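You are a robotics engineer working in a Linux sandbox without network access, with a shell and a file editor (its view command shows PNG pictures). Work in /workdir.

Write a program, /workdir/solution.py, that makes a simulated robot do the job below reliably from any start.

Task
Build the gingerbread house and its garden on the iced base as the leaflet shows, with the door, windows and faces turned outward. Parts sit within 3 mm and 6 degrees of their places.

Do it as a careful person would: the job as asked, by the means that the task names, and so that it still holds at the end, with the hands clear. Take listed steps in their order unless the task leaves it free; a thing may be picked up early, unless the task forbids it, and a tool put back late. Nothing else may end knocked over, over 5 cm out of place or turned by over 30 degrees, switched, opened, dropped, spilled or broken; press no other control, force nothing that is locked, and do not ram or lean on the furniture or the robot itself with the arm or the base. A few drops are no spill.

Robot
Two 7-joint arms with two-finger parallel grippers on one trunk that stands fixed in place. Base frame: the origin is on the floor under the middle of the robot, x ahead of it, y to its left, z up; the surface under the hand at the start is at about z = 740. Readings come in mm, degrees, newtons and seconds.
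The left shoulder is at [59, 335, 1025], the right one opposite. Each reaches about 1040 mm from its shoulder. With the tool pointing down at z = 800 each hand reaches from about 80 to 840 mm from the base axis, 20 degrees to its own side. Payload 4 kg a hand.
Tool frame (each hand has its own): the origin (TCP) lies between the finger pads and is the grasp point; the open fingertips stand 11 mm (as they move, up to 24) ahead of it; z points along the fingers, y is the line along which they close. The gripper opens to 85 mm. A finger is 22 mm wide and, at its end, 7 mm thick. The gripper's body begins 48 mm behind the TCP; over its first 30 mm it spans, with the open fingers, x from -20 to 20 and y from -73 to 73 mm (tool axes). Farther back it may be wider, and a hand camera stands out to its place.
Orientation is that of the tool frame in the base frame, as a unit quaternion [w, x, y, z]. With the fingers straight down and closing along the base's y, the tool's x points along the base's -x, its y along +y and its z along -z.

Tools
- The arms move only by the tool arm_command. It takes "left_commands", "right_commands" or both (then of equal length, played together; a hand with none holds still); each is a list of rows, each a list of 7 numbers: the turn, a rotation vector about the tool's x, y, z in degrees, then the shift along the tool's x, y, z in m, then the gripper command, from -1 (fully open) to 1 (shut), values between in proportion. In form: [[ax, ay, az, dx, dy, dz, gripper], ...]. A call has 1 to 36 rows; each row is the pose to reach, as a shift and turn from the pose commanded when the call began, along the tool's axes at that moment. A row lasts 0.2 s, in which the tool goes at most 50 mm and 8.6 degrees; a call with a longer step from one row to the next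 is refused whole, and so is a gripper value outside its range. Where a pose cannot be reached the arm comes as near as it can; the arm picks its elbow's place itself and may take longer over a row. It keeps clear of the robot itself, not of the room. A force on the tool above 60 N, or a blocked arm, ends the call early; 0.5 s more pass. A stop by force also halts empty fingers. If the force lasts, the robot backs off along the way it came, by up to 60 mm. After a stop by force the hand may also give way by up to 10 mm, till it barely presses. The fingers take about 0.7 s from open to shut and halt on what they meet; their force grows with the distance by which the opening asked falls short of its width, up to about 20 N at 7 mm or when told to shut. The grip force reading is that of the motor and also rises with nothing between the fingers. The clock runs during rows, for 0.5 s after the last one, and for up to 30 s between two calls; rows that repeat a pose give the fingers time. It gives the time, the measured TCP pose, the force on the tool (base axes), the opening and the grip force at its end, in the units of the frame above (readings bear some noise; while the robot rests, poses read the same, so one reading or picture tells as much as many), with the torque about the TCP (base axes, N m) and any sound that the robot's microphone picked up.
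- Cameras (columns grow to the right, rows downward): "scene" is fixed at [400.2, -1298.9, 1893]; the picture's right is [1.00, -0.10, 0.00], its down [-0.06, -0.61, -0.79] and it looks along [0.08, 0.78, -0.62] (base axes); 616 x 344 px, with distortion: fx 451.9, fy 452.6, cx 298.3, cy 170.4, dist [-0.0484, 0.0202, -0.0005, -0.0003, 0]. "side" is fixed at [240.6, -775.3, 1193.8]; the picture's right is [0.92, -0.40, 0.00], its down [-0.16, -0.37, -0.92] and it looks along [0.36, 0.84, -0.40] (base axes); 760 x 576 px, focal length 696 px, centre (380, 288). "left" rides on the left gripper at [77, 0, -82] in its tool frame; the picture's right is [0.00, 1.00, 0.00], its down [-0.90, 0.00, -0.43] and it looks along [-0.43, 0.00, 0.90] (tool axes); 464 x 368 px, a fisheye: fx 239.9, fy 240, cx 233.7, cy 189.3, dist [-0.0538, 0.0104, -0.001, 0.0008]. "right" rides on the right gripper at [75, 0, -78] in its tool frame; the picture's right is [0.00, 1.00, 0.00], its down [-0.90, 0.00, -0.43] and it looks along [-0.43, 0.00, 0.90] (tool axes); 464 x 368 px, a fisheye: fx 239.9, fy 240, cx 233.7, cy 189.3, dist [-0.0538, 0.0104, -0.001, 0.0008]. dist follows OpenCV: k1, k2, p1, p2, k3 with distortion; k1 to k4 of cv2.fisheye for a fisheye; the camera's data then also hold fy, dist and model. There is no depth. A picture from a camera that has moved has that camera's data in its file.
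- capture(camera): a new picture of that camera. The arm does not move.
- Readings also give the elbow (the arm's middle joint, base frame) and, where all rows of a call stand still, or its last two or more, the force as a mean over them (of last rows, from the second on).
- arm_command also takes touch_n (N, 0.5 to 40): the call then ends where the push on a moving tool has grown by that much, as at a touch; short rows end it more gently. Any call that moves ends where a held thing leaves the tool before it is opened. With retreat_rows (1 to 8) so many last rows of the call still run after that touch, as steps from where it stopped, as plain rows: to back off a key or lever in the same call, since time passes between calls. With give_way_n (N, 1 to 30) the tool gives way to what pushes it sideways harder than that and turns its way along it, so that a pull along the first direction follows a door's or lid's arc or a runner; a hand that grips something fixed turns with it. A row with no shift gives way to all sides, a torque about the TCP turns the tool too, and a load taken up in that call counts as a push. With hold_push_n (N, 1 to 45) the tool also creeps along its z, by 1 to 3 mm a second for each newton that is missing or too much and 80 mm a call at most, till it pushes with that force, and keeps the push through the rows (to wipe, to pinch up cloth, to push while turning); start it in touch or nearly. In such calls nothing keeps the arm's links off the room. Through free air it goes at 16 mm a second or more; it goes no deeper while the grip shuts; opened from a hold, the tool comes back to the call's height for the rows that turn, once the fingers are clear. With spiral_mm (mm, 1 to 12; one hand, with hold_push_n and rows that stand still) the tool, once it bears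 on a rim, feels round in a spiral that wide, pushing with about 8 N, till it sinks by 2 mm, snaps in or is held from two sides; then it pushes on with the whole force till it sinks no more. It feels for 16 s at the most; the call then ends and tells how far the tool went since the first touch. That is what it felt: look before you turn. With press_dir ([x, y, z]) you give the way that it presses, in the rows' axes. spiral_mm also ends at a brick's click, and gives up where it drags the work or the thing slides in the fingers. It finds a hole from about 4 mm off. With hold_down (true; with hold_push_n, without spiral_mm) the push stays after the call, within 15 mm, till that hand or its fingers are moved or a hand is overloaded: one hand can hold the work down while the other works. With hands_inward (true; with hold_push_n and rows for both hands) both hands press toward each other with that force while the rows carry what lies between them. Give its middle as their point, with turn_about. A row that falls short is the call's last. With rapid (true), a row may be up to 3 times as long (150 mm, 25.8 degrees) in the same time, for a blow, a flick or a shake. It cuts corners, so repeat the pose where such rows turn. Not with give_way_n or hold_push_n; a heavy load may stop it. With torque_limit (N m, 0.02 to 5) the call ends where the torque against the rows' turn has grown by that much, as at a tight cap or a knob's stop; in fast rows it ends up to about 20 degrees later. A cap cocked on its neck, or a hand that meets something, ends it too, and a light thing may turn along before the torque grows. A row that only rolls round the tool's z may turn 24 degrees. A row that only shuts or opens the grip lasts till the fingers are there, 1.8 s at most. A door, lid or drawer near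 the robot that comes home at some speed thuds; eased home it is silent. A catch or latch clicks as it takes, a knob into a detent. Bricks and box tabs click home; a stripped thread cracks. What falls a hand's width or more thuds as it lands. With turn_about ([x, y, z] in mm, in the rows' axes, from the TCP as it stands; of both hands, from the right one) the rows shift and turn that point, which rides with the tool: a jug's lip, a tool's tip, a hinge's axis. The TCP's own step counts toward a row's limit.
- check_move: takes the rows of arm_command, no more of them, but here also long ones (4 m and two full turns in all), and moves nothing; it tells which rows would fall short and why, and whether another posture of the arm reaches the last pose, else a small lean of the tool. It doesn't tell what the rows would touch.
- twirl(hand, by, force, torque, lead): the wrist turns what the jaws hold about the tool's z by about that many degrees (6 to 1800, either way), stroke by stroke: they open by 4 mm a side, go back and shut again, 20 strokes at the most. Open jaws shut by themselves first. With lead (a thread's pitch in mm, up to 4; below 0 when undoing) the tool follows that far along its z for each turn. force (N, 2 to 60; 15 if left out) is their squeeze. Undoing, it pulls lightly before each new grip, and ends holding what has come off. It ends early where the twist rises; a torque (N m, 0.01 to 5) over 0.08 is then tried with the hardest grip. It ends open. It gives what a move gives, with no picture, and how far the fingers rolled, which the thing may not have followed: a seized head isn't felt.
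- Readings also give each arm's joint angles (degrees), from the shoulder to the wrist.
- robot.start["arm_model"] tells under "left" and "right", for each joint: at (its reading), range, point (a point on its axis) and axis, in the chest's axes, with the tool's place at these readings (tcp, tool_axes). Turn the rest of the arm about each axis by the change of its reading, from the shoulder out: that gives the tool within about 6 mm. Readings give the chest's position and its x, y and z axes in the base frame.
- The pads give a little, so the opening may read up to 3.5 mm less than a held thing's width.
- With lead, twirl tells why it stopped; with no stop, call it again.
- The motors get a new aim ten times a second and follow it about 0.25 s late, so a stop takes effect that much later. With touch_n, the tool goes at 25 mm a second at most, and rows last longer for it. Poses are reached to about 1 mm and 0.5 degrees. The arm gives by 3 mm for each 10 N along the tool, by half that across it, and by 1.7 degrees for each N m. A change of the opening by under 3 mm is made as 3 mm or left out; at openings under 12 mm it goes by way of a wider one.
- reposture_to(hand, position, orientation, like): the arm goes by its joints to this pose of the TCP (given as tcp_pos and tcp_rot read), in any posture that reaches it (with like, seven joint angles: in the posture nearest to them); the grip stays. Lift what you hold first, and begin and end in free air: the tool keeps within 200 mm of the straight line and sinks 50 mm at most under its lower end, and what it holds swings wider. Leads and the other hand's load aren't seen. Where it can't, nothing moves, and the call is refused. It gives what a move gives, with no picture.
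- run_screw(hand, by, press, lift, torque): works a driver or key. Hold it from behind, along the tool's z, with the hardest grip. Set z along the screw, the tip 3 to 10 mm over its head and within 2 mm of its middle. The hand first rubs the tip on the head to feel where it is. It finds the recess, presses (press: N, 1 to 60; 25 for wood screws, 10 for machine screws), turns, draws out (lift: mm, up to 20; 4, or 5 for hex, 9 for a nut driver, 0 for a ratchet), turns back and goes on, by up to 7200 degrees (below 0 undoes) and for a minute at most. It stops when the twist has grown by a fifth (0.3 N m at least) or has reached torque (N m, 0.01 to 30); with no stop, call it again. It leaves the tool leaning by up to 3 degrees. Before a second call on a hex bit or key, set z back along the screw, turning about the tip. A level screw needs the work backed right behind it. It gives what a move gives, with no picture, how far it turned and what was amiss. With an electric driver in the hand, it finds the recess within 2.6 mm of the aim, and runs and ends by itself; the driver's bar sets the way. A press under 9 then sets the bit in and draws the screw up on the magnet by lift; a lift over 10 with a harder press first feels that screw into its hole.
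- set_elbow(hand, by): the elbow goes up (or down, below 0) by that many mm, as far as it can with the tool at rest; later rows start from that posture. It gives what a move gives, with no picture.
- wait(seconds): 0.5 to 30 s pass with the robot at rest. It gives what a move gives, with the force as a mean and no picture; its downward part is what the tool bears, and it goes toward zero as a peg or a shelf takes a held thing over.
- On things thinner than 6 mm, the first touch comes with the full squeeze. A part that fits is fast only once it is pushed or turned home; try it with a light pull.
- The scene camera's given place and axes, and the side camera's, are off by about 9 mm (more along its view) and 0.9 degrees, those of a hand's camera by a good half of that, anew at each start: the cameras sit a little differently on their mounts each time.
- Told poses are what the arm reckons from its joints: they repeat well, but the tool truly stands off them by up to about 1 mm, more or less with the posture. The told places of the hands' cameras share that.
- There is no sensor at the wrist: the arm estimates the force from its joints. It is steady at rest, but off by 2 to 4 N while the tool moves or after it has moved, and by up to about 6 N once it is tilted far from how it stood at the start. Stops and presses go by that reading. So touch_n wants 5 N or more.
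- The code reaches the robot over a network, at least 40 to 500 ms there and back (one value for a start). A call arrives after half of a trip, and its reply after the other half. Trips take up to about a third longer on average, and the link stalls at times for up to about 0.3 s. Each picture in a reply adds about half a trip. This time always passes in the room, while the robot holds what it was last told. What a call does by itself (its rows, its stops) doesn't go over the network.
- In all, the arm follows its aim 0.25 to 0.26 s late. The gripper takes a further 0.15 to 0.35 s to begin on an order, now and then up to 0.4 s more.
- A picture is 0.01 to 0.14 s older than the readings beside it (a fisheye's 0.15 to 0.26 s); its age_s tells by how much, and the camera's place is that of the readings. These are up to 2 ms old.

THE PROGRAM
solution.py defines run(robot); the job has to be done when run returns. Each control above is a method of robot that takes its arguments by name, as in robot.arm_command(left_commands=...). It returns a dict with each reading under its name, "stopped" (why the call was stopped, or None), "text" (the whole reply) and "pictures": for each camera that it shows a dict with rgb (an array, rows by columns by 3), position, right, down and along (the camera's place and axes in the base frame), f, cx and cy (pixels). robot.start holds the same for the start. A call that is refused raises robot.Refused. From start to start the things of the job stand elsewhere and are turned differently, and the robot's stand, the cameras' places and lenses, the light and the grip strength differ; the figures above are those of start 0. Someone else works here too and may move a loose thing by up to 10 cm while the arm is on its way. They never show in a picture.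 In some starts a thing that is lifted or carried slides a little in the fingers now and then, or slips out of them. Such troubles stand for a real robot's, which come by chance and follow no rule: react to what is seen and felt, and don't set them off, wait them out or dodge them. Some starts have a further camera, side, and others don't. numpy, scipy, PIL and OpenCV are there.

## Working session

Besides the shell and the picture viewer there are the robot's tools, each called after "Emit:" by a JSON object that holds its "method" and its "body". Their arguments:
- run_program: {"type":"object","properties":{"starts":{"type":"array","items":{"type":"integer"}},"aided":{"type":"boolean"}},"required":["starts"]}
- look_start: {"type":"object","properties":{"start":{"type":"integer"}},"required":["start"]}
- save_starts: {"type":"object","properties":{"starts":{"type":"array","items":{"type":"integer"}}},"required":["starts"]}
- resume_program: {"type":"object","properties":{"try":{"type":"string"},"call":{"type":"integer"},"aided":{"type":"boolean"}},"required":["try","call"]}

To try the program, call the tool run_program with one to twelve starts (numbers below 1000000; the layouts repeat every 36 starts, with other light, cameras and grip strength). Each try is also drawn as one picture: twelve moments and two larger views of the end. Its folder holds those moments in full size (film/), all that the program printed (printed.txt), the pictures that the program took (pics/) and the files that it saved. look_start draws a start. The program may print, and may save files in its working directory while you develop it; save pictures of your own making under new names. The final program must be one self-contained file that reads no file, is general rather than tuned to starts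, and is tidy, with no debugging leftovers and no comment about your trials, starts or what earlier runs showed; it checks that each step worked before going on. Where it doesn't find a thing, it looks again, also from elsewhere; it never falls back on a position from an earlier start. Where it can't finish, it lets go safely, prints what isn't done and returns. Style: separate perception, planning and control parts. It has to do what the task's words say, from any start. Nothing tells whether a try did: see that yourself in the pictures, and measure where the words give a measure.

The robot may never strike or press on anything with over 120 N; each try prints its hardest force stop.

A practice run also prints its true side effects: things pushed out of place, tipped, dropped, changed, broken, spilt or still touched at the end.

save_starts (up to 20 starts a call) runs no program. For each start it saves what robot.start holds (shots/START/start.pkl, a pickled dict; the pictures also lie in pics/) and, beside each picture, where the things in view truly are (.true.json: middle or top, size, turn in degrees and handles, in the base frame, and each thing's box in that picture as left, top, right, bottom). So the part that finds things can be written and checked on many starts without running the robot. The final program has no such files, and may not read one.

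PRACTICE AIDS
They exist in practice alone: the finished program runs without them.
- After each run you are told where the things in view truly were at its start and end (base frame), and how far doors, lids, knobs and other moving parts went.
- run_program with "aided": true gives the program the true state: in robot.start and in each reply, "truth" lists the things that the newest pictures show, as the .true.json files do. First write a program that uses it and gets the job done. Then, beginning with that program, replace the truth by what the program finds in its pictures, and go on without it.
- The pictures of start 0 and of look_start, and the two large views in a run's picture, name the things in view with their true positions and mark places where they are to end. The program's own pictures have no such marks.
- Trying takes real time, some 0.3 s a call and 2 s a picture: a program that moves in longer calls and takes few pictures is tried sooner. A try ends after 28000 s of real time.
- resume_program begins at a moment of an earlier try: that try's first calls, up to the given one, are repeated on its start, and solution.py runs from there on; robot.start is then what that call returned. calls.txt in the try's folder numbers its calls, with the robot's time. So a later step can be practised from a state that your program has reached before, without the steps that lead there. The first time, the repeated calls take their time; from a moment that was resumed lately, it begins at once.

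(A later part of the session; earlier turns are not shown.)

View /workdir/v/side0.png

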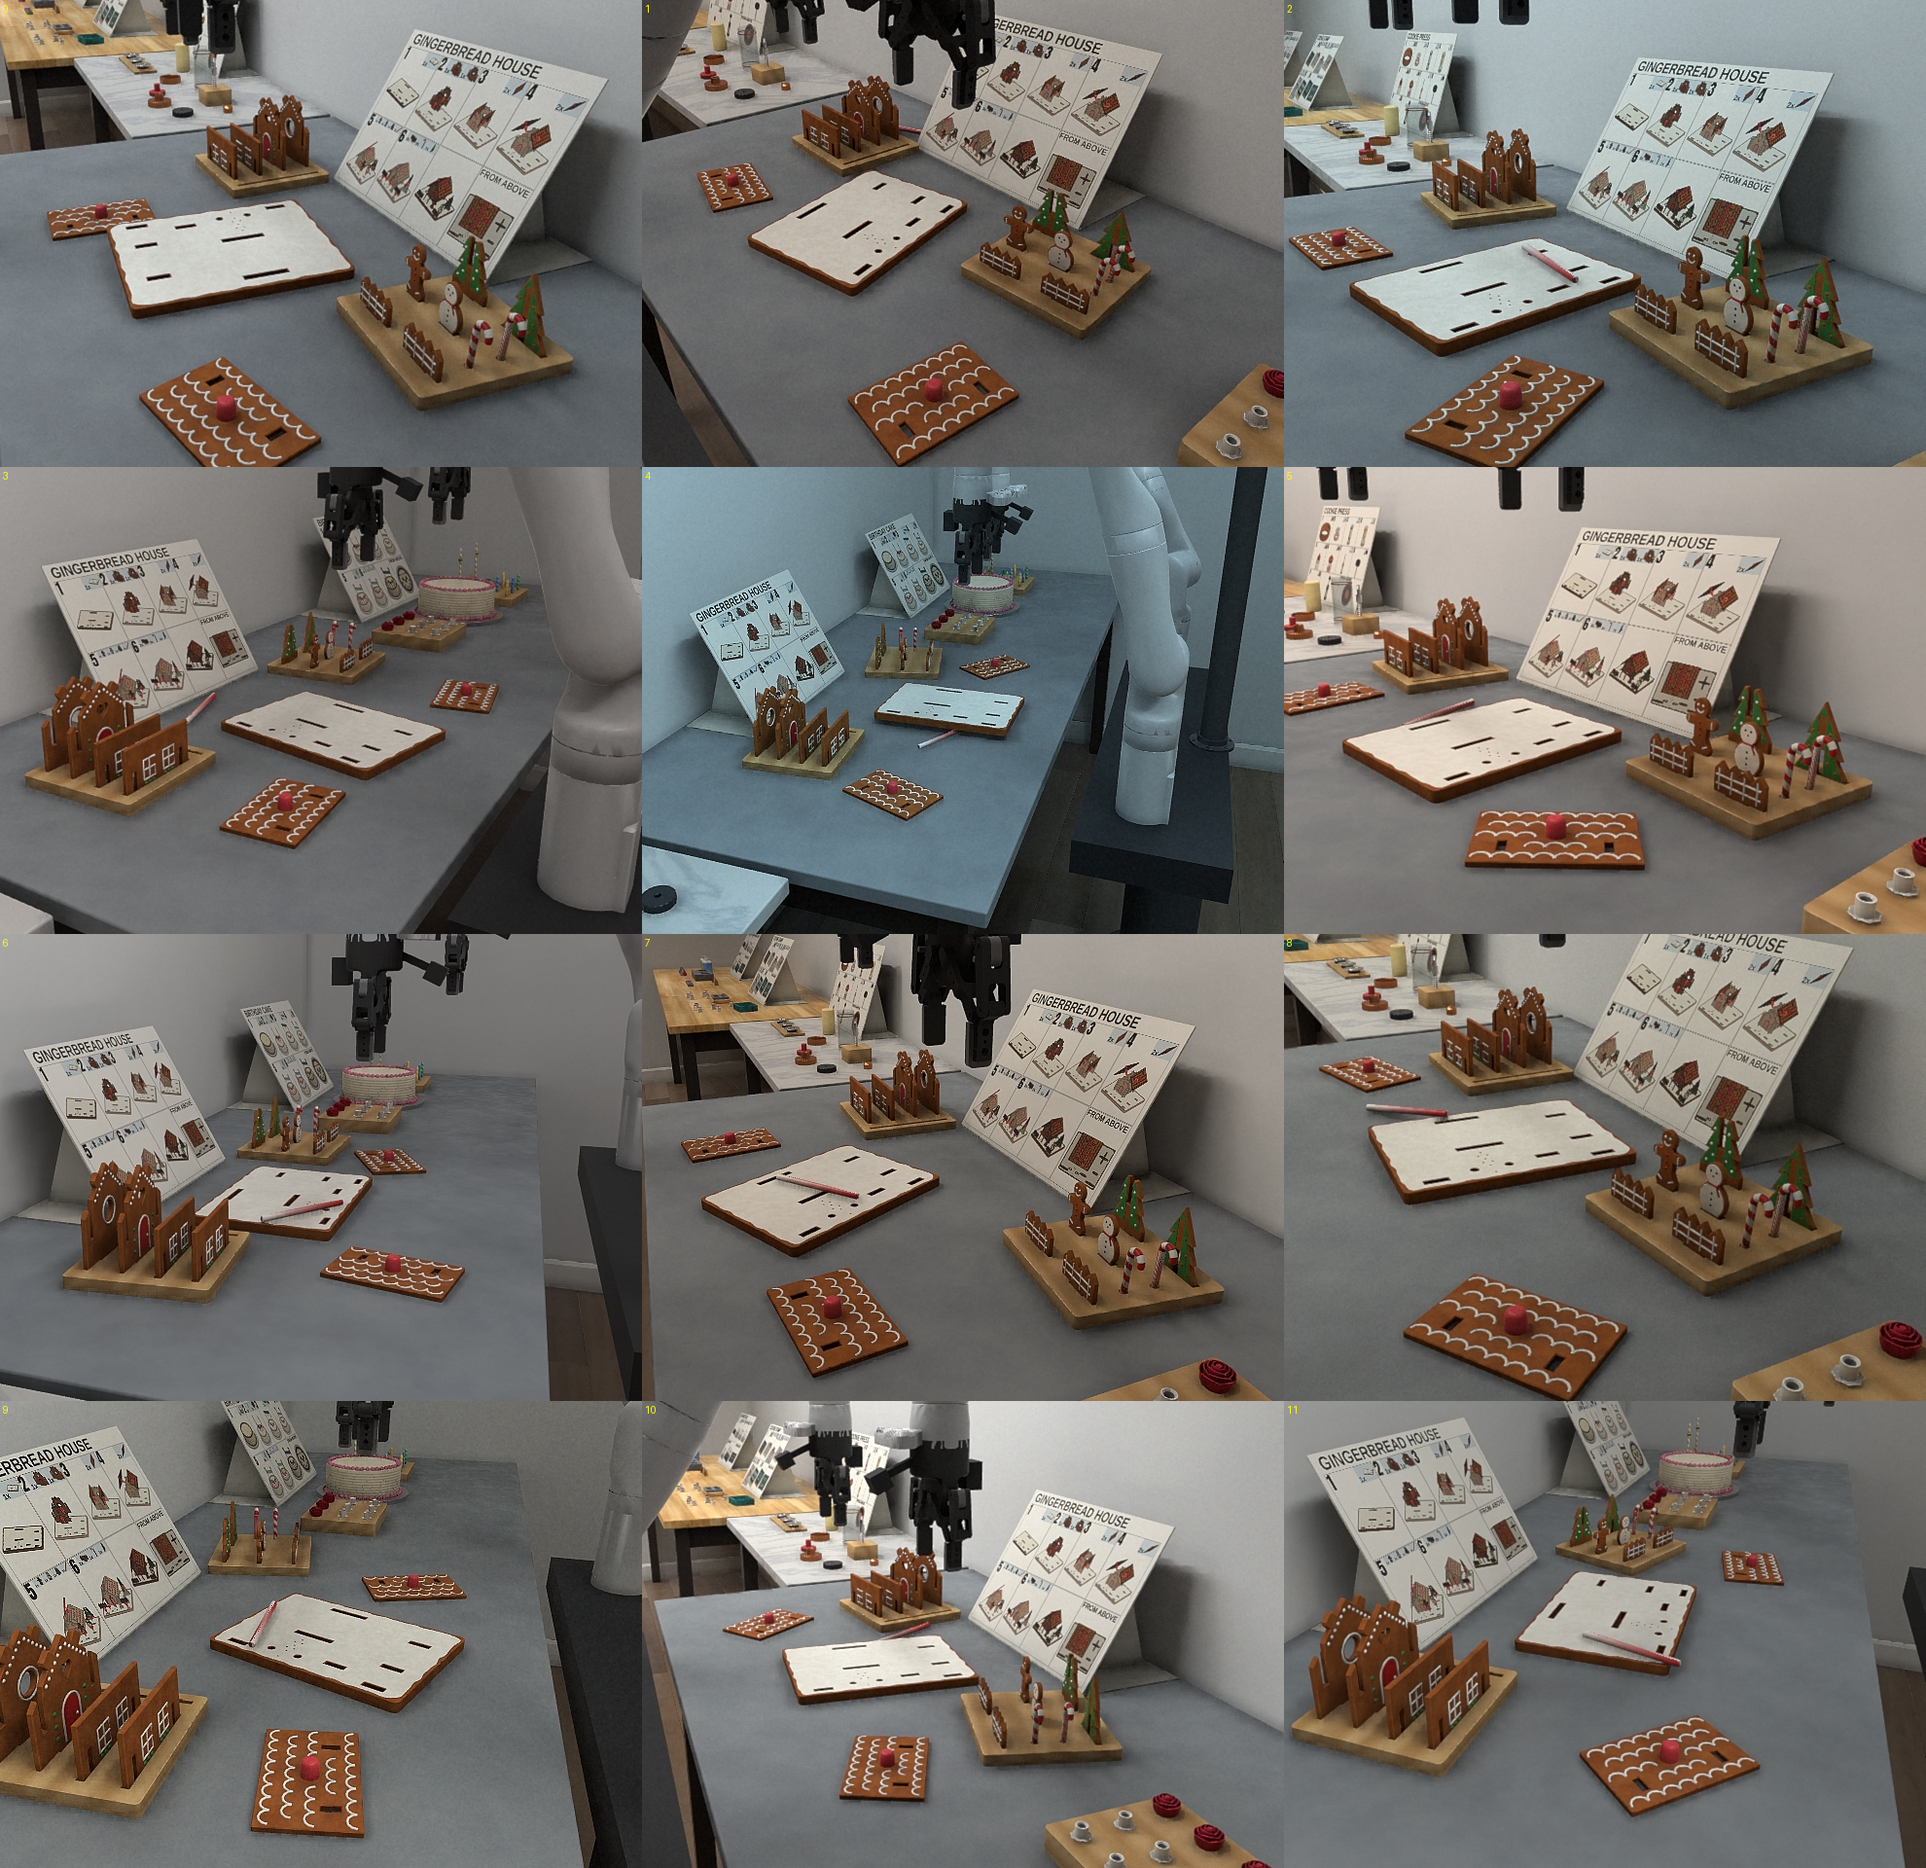

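View /workdir/v/side1.png

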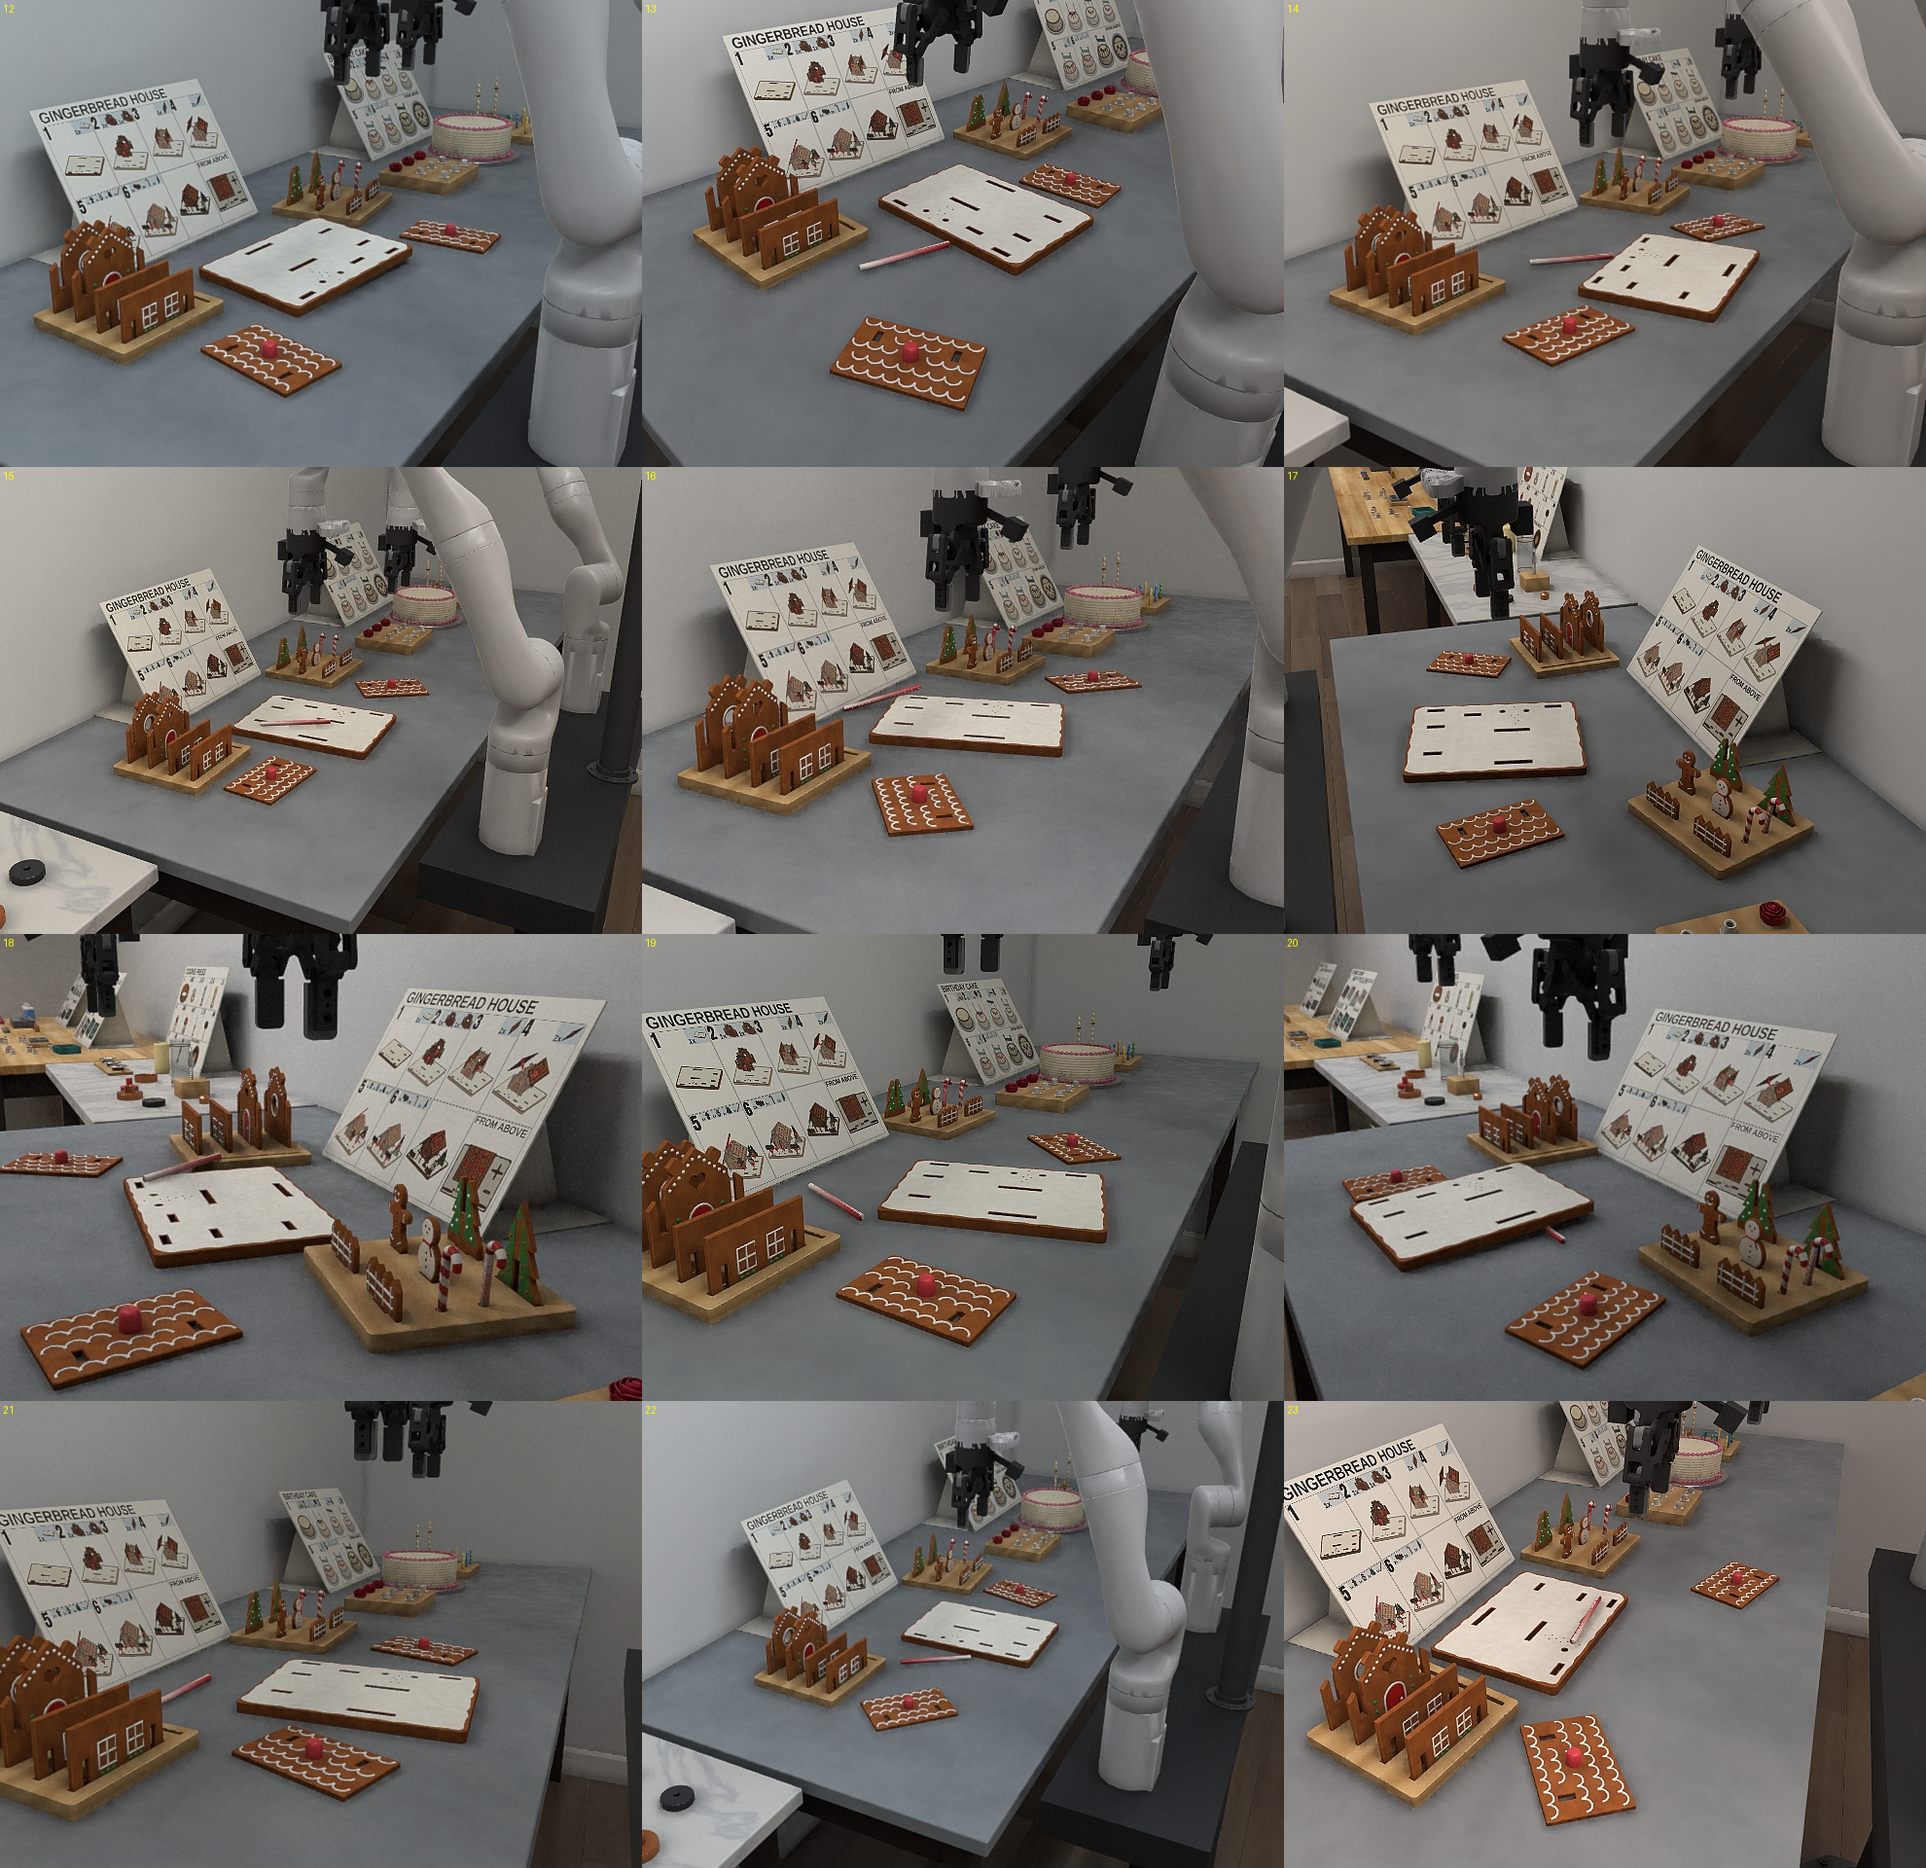

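View /workdir/v/side2.png

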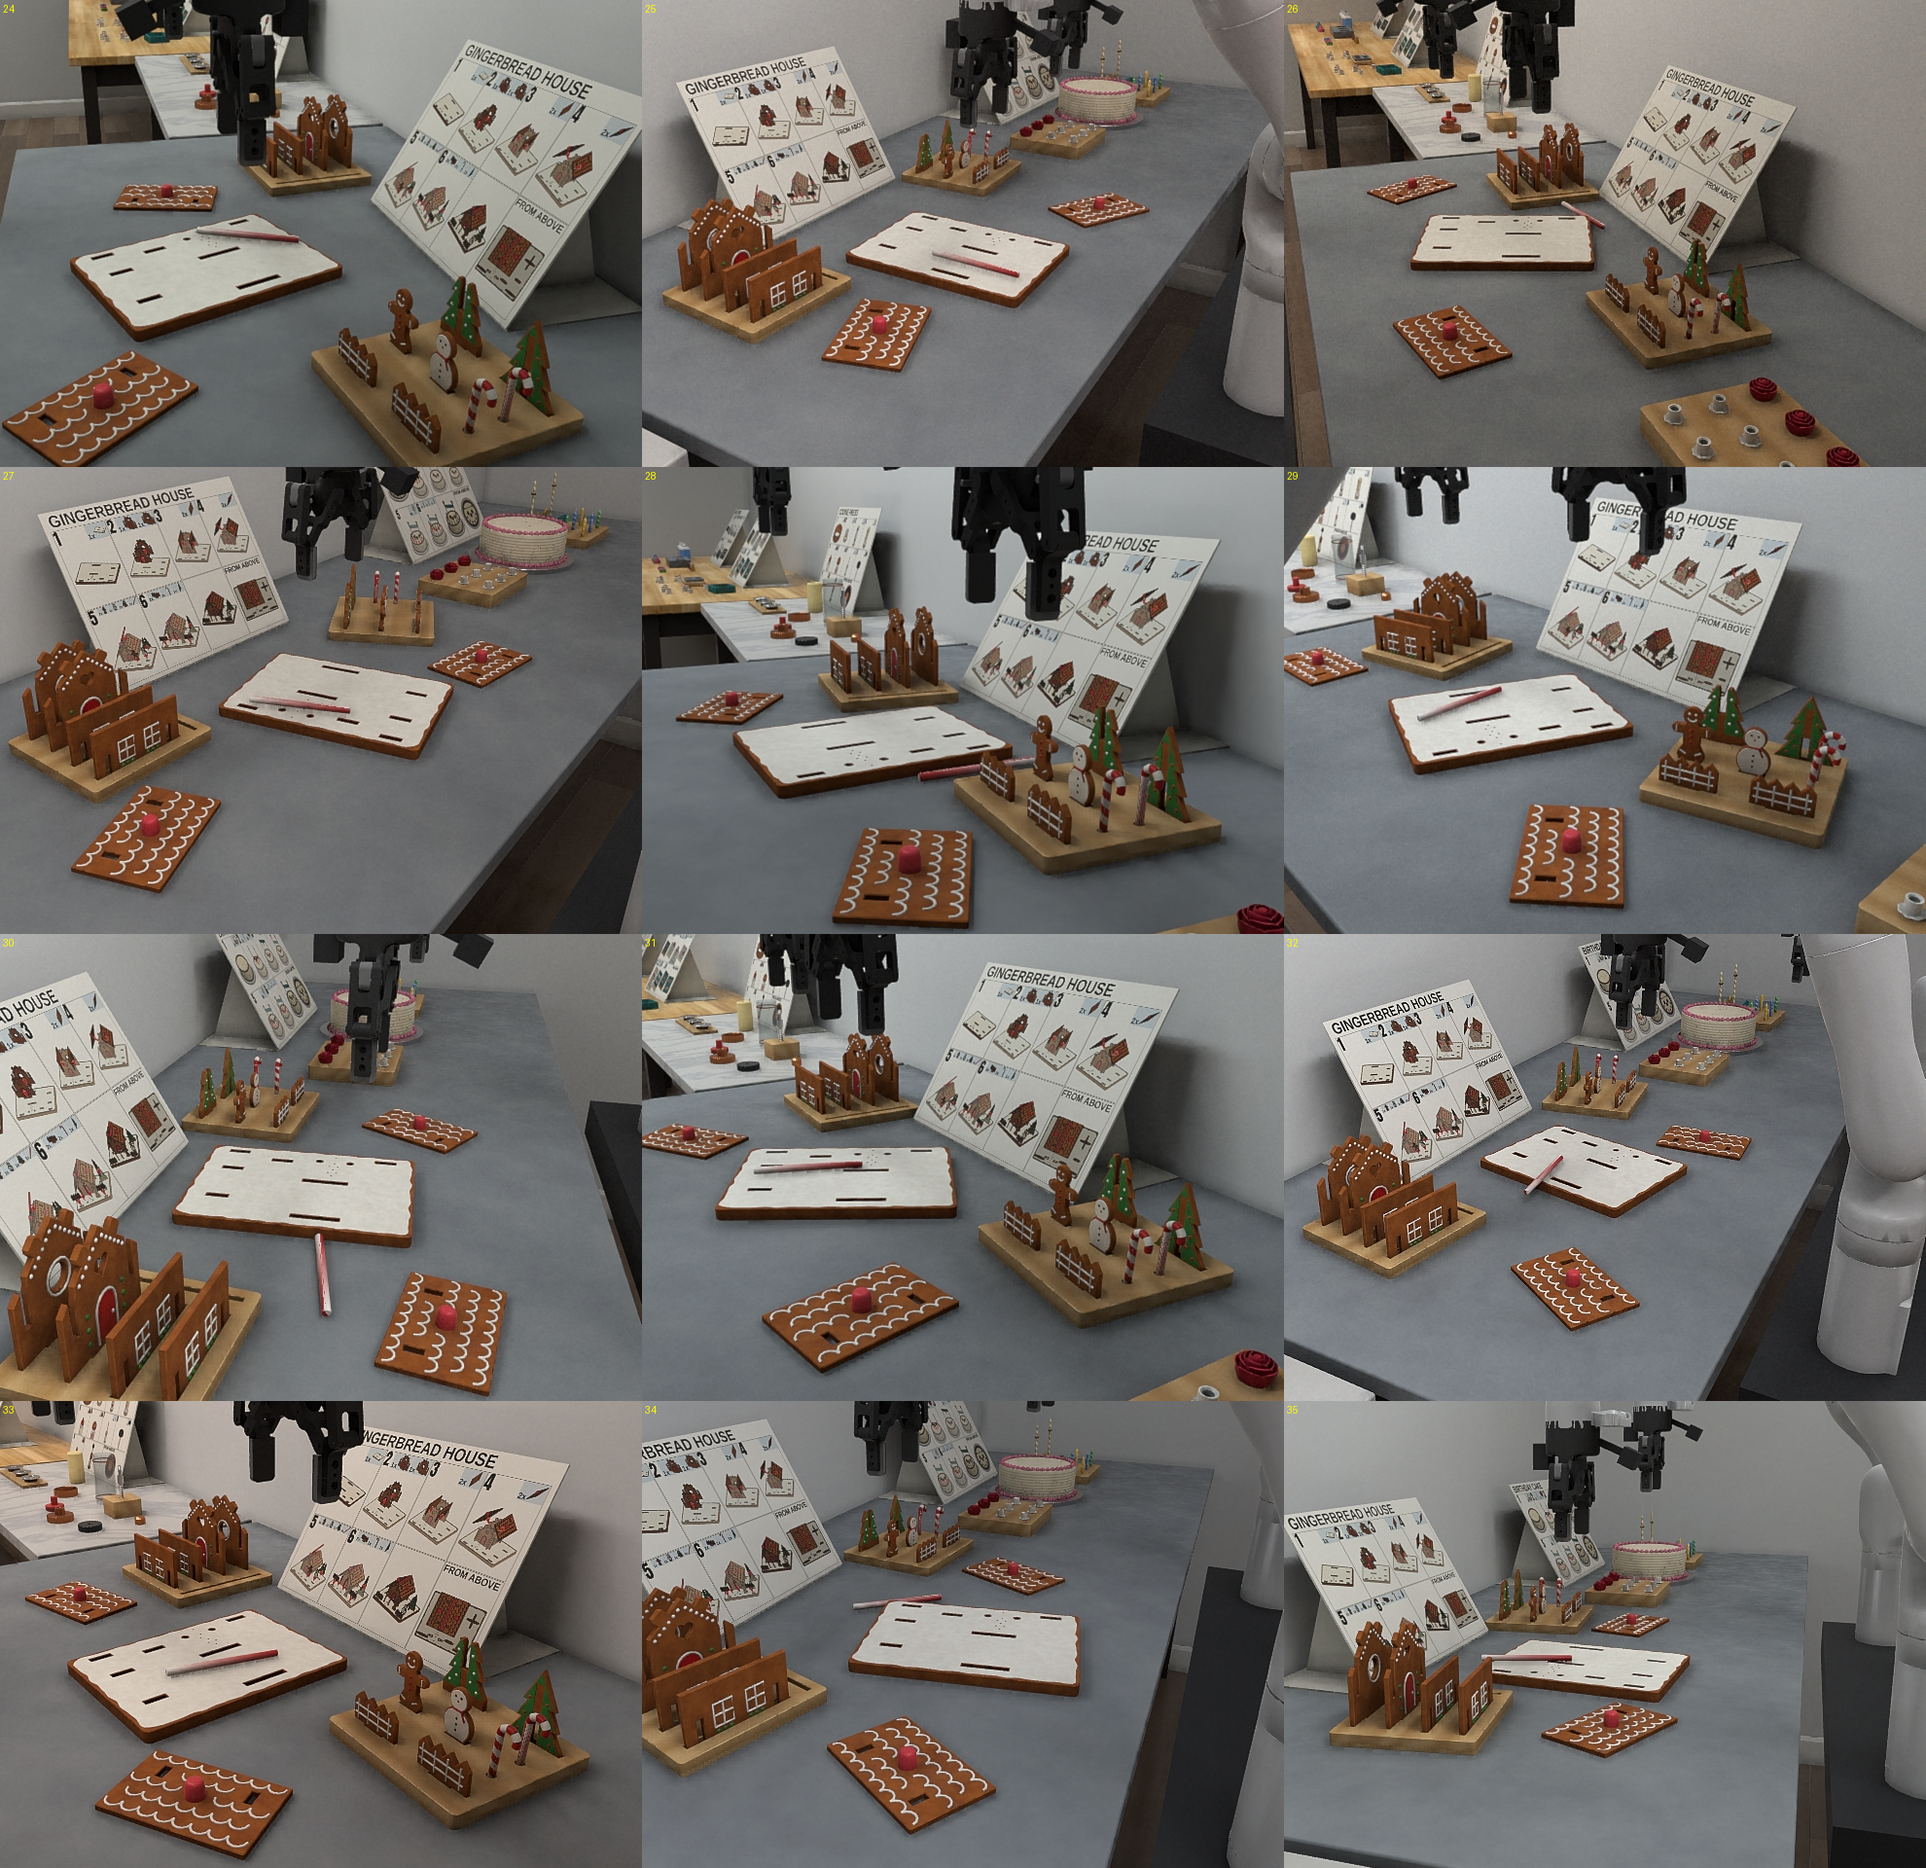

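```bash
cd /workdir; mkdir -p dev; cat > dev/lib0.py <<'E'
import math, pickle, time
import numpy as np, cv2
from scipy.spatial.transform import Rotation as Rot

def unit(v):
    v=np.asarray(v,float); return v/np.linalg.norm(v)
def q2R(q): return Rot.from_quat([q[1],q[2],q[3],q[0]]).as_matrix()
def R2q(R):
    x,y,z,w=Rot.from_matrix(R).as_quat(); return [w,x,y,z]
def Rz(d): return Rot.from_euler('z',d,degrees=True).as_matrix()
def Ry(d): return Rot.from_euler('y',d,degrees=True).as_matrix()
def Rx(d): return Rot.from_euler('x',d,degrees=True).as_matrix()
DOWN=np.diag([-1.,1,-1])
CAMP=np.array([76.,0,-80]); CAMR=np.array([[0,1,0],[-0.9025,0,-0.4308],[-0.4308,0,0.9025]]).T
def rays(c,uv):
    uv=np.asarray(uv,float).reshape(-1,1,2)
    K=np.array([[c['f'],0,c['cx']],[0,c.get('fy',c['f']),c['cy']],[0,0,1]])
    if c.get('model')=='fisheye': n=cv2.fisheye.undistortPoints(uv,K,np.array(c['dist'],float))
    else: n=cv2.undistortPoints(uv,K,np.array(c.get('dist',[0]*5),float))
    n=n.reshape(-1,2)
    d=n[:,:1]*np.array(c['right'])+n[:,1:]*np.array(c['down'])+np.array(c['along'])
    return d/np.linalg.norm(d,axis=1,keepdims=True)
def hit(c,uv,z):
    d=rays(c,uv); p=np.array(c['position'])
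    return p+d*((z-p[2])/d[:,2])[:,None]
def proj(c,P):
    P=np.asarray(P,float); sh=P.shape[:-1]
    Q=(P.reshape(-1,3)-np.array(c['position']))@np.array([c['right'],c['down'],c['along']]).T
    if c.get('model')=='fisheye':
        r=np.hypot(Q[:,0],Q[:,1])+1e-9; th=np.arctan2(r,Q[:,2]); k=c['dist']; t2=th*th
        s=th*(1+t2*(k[0]+t2*(k[1]+t2*(k[2]+t2*k[3]))))/r
        x,y=Q[:,0]*s,Q[:,1]*s
    else:
        x,y=Q[:,0]/Q[:,2],Q[:,1]/Q[:,2]
        if 'dist' in c:
            k=c['dist']; r2=x*x+y*y; g=1+k[0]*r2+k[1]*r2*r2
            x,y=x*g+2*k[2]*x*y+k[3]*(r2+2*x*x), y*g+k[2]*(r2+2*y*y)+2*k[3]*x*y
    return np.stack([c['f']*x+c['cx'],c.get('fy',c['f'])*y+c['cy']],-1).reshape(sh+(2,))
def ortho(c,o,ex,ey,xr,yr,res,interp=cv2.INTER_CUBIC):
    xs=np.arange(xr[0],xr[1],res); ys=np.arange(yr[1],yr[0],-res)
    P=np.asarray(o,float)+xs[None,:,None]*np.asarray(ex,float)+ys[:,None,None]*np.asarray(ey,float)
    uv=proj(c,P).astype(np.float32)
    return cv2.remap(c['rgb'],uv[...,0],uv[...,1],interp)

class Arm:
    def __init__(s,robot,hand):
        s.r=robot; s.h=hand; s.g=-1; s.take(robot.start)
    def take(s,rep):
        s.rep=rep; s.p=np.array(rep[s.h+'_tcp_pos'],float); s.R=q2R(rep[s.h+'_tcp_rot'])
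    def rows(s,p,R,step=45,g=None):
        g=s.g if g is None else g
        d=s.R.T@(np.asarray(p)-s.p); w=Rot.from_matrix(s.R.T@R).as_rotvec(degrees=True)
        n=max(1,int(math.ceil(max(np.linalg.norm(d)/step,np.linalg.norm(w)/8))))
        return [[*map(float,w*k/n),*map(float,d*k/n/1000),g] for k in range(1,n+1)]
    def go(s,p,R=None,step=45,g=None,**kw):
        R=s.R if R is None else R
        if g is not None: s.g=g
        rows=s.rows(p,R,step)
        rep=s.r.arm_command(**{s.h+'_commands':rows[:36]},**kw); s.take(rep)
        if len(rows)>36 and not rep['stopped']: return s.go(p,R,step,**kw)
        print(s.h,'go',np.round(p,1),'err',np.round(s.p-p,2),round(float(np.degrees(Rot.from_matrix(s.R.T@R).magnitude())),2),rep['stopped'],'t',rep['time_s'],list(rep['pictures']))
        return rep
    def look(s,eye,target,down,name=None):
        a=unit(np.asarray(target,float)-eye); d=np.asarray(down,float); d=unit(d-a*(d@a)); r=np.cross(d,a)
        R=np.array([r,d,a]).T@CAMR.T
        s.go(np.asarray(eye)-R@CAMP,R)
        return s.shot(name)
    def shot(s,name=None):
        rep=s.r.capture(camera=s.h); c=rep['pictures'][s.h]
        if name:
            pickle.dump((c,{k:v for k,v in rep.items() if k!='pictures'}),open(name+'.pkl','wb'))
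        return c
E
python3 -c "
import sys; sys.path.insert(0,'dev')
from lib0 import *
d=pickle.load(open('shots/0/start.pkl','rb')); c=d['pictures']['side']
b=hit(c,[[443,268],[603,365]],741); print(b, np.linalg.norm(b[0]-b[1]))
e=unit(b[1]-b[0]); 
for uv,bb in zip([[527,110],[726,160]],b):
    r=rays(c,[uv])[0]; t=((bb-c['position'])@e)/(r@e); print(c['position']+t*r)
c=d['pictures']['scene']
"

```

```text
[[ 787.53018711  210.64522476  741.        ]
 [ 818.6332053  -168.96392317  741.        ]] 380.8812189257122
[944.16387224 223.47889957 998.58876385]
[ 982.34558786 -155.55026008  991.30355636]
```

```bash
cd /workdir; cat > dev/e1.py <<'E'
def run(robot):
    L=Arm(robot,'left'); Rr=Arm(robot,'right')
    bl=np.array([787.5,210.6,741]); br=np.array([818.6,-169,741]); tl=np.array([944,223.5,996])
    u=br-bl; v=tl-bl
    a=unit([0.62,0.05,-0.78])
    Rr.go([420,-330,1080])
    for row,fv in enumerate([0.66,0.22]):
        for col in range(2):
            t=bl+u*(0.125+0.25*col)+v*fv
            L.look(t-a*(175 if row==0 else 165),t+[-8,0,-12],[0,0,-1],f'leaf{row}{col}')
    L.go([450,330,1050],DOWN)
    Rr.go([520,-50,1050])
    for row,fv in enumerate([0.66,0.22]):
        for col in (3,2):
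            t=bl+u*(0.125+0.25*col)+v*fv
            Rr.look(t-a*(175 if row==0 else 165)+([0,30,0] if (row,col)==(1,3) else 0),t+[-8,0,-12],[0,0,-1],f'leaf{row}{col}')
    Rr.go([450,-100,1000],DOWN)
E
cat dev/lib0.py dev/e1.py > solution.py
```

```text
(no output)
```

Emit:
{"method": "run_program", "body": {"starts": [0]}}

```text
start 0: the program ran to its end; ended at 26 s after 20 calls; force stops 0; side effects: none; picture: runs/004_start0/film.png
truly, at the start (base frame, mm): iced gingerbread base middle [510.0, 38.0, 755.0], turned 178.0 degrees; gingerbread wall middle [612.0, 354.0, 783.0], turned -87.0 degrees; gingerbread wall middle [660.0, 356.0, 783.0], turned -87.0 degrees; gingerbread door gable middle [708.0, 359.0, 813.0], turned -87.0 degrees; gingerbread window gable middle [756.0, 361.0, 813.0], turned -87.0 degrees; gingerbread fence middle [620.0, -184.0, 770.0], turned -93.0 degrees; gingerbread fence middle [614.0, -288.0, 770.0], turned -93.0 degrees; gingerbread man middle [686.0, -170.0, 787.0], turned -93.0 degrees; snowman cookie middle [682.0, -244.0, 781.0], turned -93.0 degrees; forked tree cookie middle [750.0, -191.0, 790.0], turned -93.0 degrees; pointed tree cookie middle [744.0, -295.0, 794.0], turned -93.0 degrees; gingerbread roof middle [371.0, 241.0, 753.0], turned 89.0 degrees; candy cane middle [658.0, -323.0, 784.0], turned -93.0 degrees; gingerbread roof middle [403.0, -272.0, 753.0], turned -164.0 degrees; candy cane middle [698.0, -325.0, 784.0], turned -93.0 degrees; wall cookie rack middle [684.0, 346.0, 749.0], turned -87.0 degrees
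truly, at the end (base frame, mm): iced gingerbread base middle [510.0, 38.0, 755.0], turned 178.0 degrees; gingerbread wall middle [612.0, 354.0, 783.0], turned -87.0 degrees; gingerbread wall middle [660.0, 356.0, 783.0], turned -87.0 degrees; gingerbread door gable middle [708.0, 359.0, 813.0], turned -87.0 degrees; gingerbread window gable middle [756.0, 361.0, 813.0], turned -87.0 degrees; gingerbread fence middle [620.0, -184.0, 770.0], turned -93.0 degrees; gingerbread fence middle [614.0, -288.0, 770.0], turned -93.0 degrees; gingerbread man middle [686.0, -170.0, 787.0], turned -93.0 degrees; snowman cookie middle [682.0, -244.0, 781.0], turned -93.0 degrees; forked tree cookie middle [750.0, -191.0, 790.0], turned -93.0 degrees; pointed tree cookie middle [744.0, -295.0, 794.0], turned -93.0 degrees; gingerbread roof middle [371.0, 241.0, 753.0], turned 89.0 degrees; candy cane middle [658.0, -323.0, 784.0], turned -93.0 degrees; gingerbread roof middle [403.0, -272.0, 753.0], turned -164.0 degrees; candy cane middle [698.0, -325.0, 784.0], turned -93.0 degrees; garden cookie rack middle [682.0, -239.0, 749.0], turned -93.0 degrees
right go [ 420 -330 1080] err [ 0.2 -0.2  0.1] 0.16 None t 1.6 []
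left go [816.6 165.6 940.1] err [-200.67   23.34   61.25] 113.46 None t 4.2 []
left go [824.3  70.7 940.1] err [-208.84  118.14   60.95] 113.36 None t 5.1 []
left go [753.4 160.4 820. ] err [-137.84   28.14  180.31] 113.42 None t 6.0 []
left go [761.2  65.5 820. ] err [-145.42  124.54  180.21] 113.42 None t 6.9 []
left go [ 450  330 1050] err [-0.2  0.9 -0.7] 0.68 None t 9.4 []
right go [ 520  -50 1050] err [-0.3  0.4 -1.7] 0.57 None t 11.4 []
right go [ 839.9 -119.1  940.1] err [0.71 0.84 1.45] 0.53 None t 16.5 []
right go [832.1 -24.2 940.1] err [-0.52 -0.36  0.95] 0.12 None t 17.8 []
right go [ 777.2 -104.   820.3] err [ 0.03  0.21 -0.5 ] 0.49 None t 19.5 []
right go [769.  -29.4 820. ] err [ 0.71 -0.26  0.51] 0.35 None t 20.8 []
right go [ 450 -100 1000] err [ 0.9 -1.4  2. ] 0.47 None t 25.9 []
```

```bash
cd /workdir; ls runs/004_start0 runs/004_start0/*/; cat runs/004_start0/calls.txt | cut -c1-200 | head -30
```

```text
runs/004_start0:
calls.txt
film
film.png
leaf00.pkl
leaf01.pkl
leaf02.pkl
leaf03.pkl
leaf10.pkl
leaf11.pkl
leaf12.pkl
leaf13.pkl
pics
printed.txt
solution.py

runs/004_start0/film/:
00_0s.png
01_0s.png
02_5s.png
03_5s.png
04_11s.png
05_11s.png
06_16s.png
07_16s.png
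08_26s.png
09_26s.png
10_26s.png
11_26s.png

runs/004_start0/pics/:
000_left.json
000_left.png
000_right.json
000_right.png
000_scene.json
000_scene.png
000_side.json
000_side.png
003_left.json
003_left.png
006_left.json
006_left.png
008_left.json
008_left.png
010_left.json
010_left.png
016_right.json
016_right.png
018_right.json
018_right.png
020_right.json
020_right.png
022_right.json
022_right.png
1 1.6 s arm_command
2 4.2 s arm_command
3 4.3 s capture
4 5.1 s arm_command
5 5.2 s capture
6 6.0 s arm_command
7 6.1 s capture
8 6.9 s arm_command
9 7.0 s capture
10 9.4 s arm_command
11 11.4 s arm_command
12 16.5 s arm_command
13 16.6 s capture
14 17.8 s arm_command
15 17.9 s capture
16 19.5 s arm_command
17 19.6 s capture
18 20.8 s arm_command
19 20.9 s capture
20 25.9 s arm_command
```

```bash
cd /workdir; cat > dev/e1.py <<'E'
def run(robot):
    L=Arm(robot,'left'); Rr=Arm(robot,'right')
    bl=np.array([787.5,210.6,741]); br=np.array([818.6,-169,741]); tl=np.array([944,223.5,996])
    u=br-bl; v=tl-bl
    a=unit([0.72,0.05,-0.68])
    Rr.go([420,-330,1080])
    for row,fv in enumerate([0.70,0.26]):
        for col in range(2):
            t=bl+u*(0.125+0.25*col)+v*fv
            L.look(t-a*(150 if row==0 else 150),t+[8,0,12],[0,0,1],f'leaf{row}{col}')
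    L.go([450,330,1050],DOWN)
    Rr.go([520,-50,1050])
    for row,fv in enumerate([0.70,0.26]):
        for col in (3,2):
            t=bl+u*(0.125+0.25*col)+v*fv
            Rr.look(t-a*150+([0,40,0] if (row,col)==(1,3) else 0),t+[8,0,12],[0,0,1],f'leaf{row}{col}')
    Rr.go([450,-100,1000],DOWN)
E
cat dev/lib0.py dev/e1.py > solution.py
```

```text
(no output)
```

Emit:
{"method": "run_program", "body": {"starts": [0]}}

```text
start 0: the program ran to its end; ended at 27 s after 20 calls; force stops 0; side effects: none; picture: runs/005_start0/film.png
truly, at the start (base frame, mm): iced gingerbread base middle [510.0, 38.0, 755.0], turned 178.0 degrees; gingerbread wall middle [612.0, 354.0, 783.0], turned -87.0 degrees; gingerbread wall middle [660.0, 356.0, 783.0], turned -87.0 degrees; gingerbread door gable middle [708.0, 359.0, 813.0], turned -87.0 degrees; gingerbread window gable middle [756.0, 361.0, 813.0], turned -87.0 degrees; gingerbread fence middle [620.0, -184.0, 770.0], turned -93.0 degrees; gingerbread fence middle [614.0, -288.0, 770.0], turned -93.0 degrees; gingerbread man middle [686.0, -170.0, 787.0], turned -93.0 degrees; snowman cookie middle [682.0, -244.0, 781.0], turned -93.0 degrees; forked tree cookie middle [750.0, -191.0, 790.0], turned -93.0 degrees; pointed tree cookie middle [744.0, -295.0, 794.0], turned -93.0 degrees; gingerbread roof middle [371.0, 241.0, 753.0], turned 89.0 degrees; candy cane middle [658.0, -323.0, 784.0], turned -93.0 degrees; gingerbread roof middle [403.0, -272.0, 753.0], turned -164.0 degrees; candy cane middle [698.0, -325.0, 784.0], turned -93.0 degrees; wall cookie rack middle [684.0, 346.0, 749.0], turned -87.0 degrees
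truly, at the end (base frame, mm): iced gingerbread base middle [510.0, 38.0, 755.0], turned 178.0 degrees; gingerbread wall middle [612.0, 354.0, 783.0], turned -87.0 degrees; gingerbread wall middle [660.0, 356.0, 783.0], turned -87.0 degrees; gingerbread door gable middle [708.0, 359.0, 813.0], turned -87.0 degrees; gingerbread window gable middle [756.0, 361.0, 813.0], turned -87.0 degrees; gingerbread fence middle [620.0, -184.0, 770.0], turned -93.0 degrees; gingerbread fence middle [614.0, -288.0, 770.0], turned -93.0 degrees; gingerbread man middle [686.0, -170.0, 787.0], turned -93.0 degrees; snowman cookie middle [682.0, -244.0, 781.0], turned -93.0 degrees; forked tree cookie middle [750.0, -191.0, 790.0], turned -93.0 degrees; pointed tree cookie middle [744.0, -295.0, 794.0], turned -93.0 degrees; gingerbread roof middle [371.0, 241.0, 753.0], turned 89.0 degrees; candy cane middle [658.0, -323.0, 784.0], turned -93.0 degrees; gingerbread roof middle [403.0, -272.0, 753.0], turned -164.0 degrees; candy cane middle [698.0, -325.0, 784.0], turned -93.0 degrees; garden cookie rack middle [682.0, -239.0, 749.0], turned -93.0 degrees
right go [ 420 -330 1080] err [ 0.2 -0.2  0.1] 0.16 None t 1.6 []
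left go [895.6 171.3 985. ] err [-32.45   3.58   3.08] 1.88 None t 4.5 []
left go [903.4  76.4 985. ] err [-39.02  92.88   4.08] 1.41 None t 5.6 []
left go [826.8 165.6 872.8] err [-0.49  0.26 -1.22] 0.11 None t 7.7 []
left go [834.6  70.7 872.8] err [1.14 1.56 1.68] 0.11 None t 9.8 []
left go [ 450  330 1050] err [-0.9 -2.1 -0.6] 0.32 None t 13.7 []
right go [ 520  -50 1050] err [-0.7  0.   0.2] 0.16 None t 16.4 []
right go [ 919.  -113.4  985. ] err [-109.57   17.38   16.38] 7.06 None t 19.7 []
right go [911.2 -18.5 985. ] err [-99.9  -75.02  14.98] 6.7 None t 20.8 []
right go [ 847.1 -113.7  874.6] err [1.26 1.58 2.03] 0.69 None t 22.4 []
right go [842.3 -24.2 872.8] err [ 0.26 -1.44 -2.32] 0.74 None t 23.8 []
right go [ 450 -100 1000] err [ 0.5 -1.4  0.5] 0.36 None t 27.3 []
```

```bash
cd /workdir; cat > dev/leaf.py <<'E'
import sys; sys.path.insert(0,'dev')
from lib0 import *
bl=np.array([787.5,210.6,741]); br=np.array([818.6,-169,741]); tl=np.array([944,223.5,996])
u=unit(br-bl); v=unit(tl-bl)
def panel(run,name,row,col):
    c,_=pickle.load(open(f'runs/{run}/{name}.pkl','rb'))
    return ortho(c,bl,u,v,(95*col-15,95*col+110),((135,290) if row==0 else (-5,150)),0.18,cv2.INTER_LANCZOS4)[...,::-1]
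cv2.imwrite('v/leafA.png',np.hstack([panel('005_start0','leaf00',0,0),panel('005_start0','leaf00',0,1)]))
cv2.imwrite('v/leafB.png',np.hstack([panel('004_start0','leaf02',0,2),panel('004_start0','leaf03',0,3)]))
cv2.imwrite('v/leafC.png',np.hstack([panel('005_start0','leaf10',1,0),panel('005_start0','leaf11',1,1)]))
cv2.imwrite('v/leafD.png',np.hstack([panel('005_start0','leaf12',1,2),panel('005_start0','leaf13',1,3)]))
E
python3 dev/leaf.py
```

```text
(no output)
```

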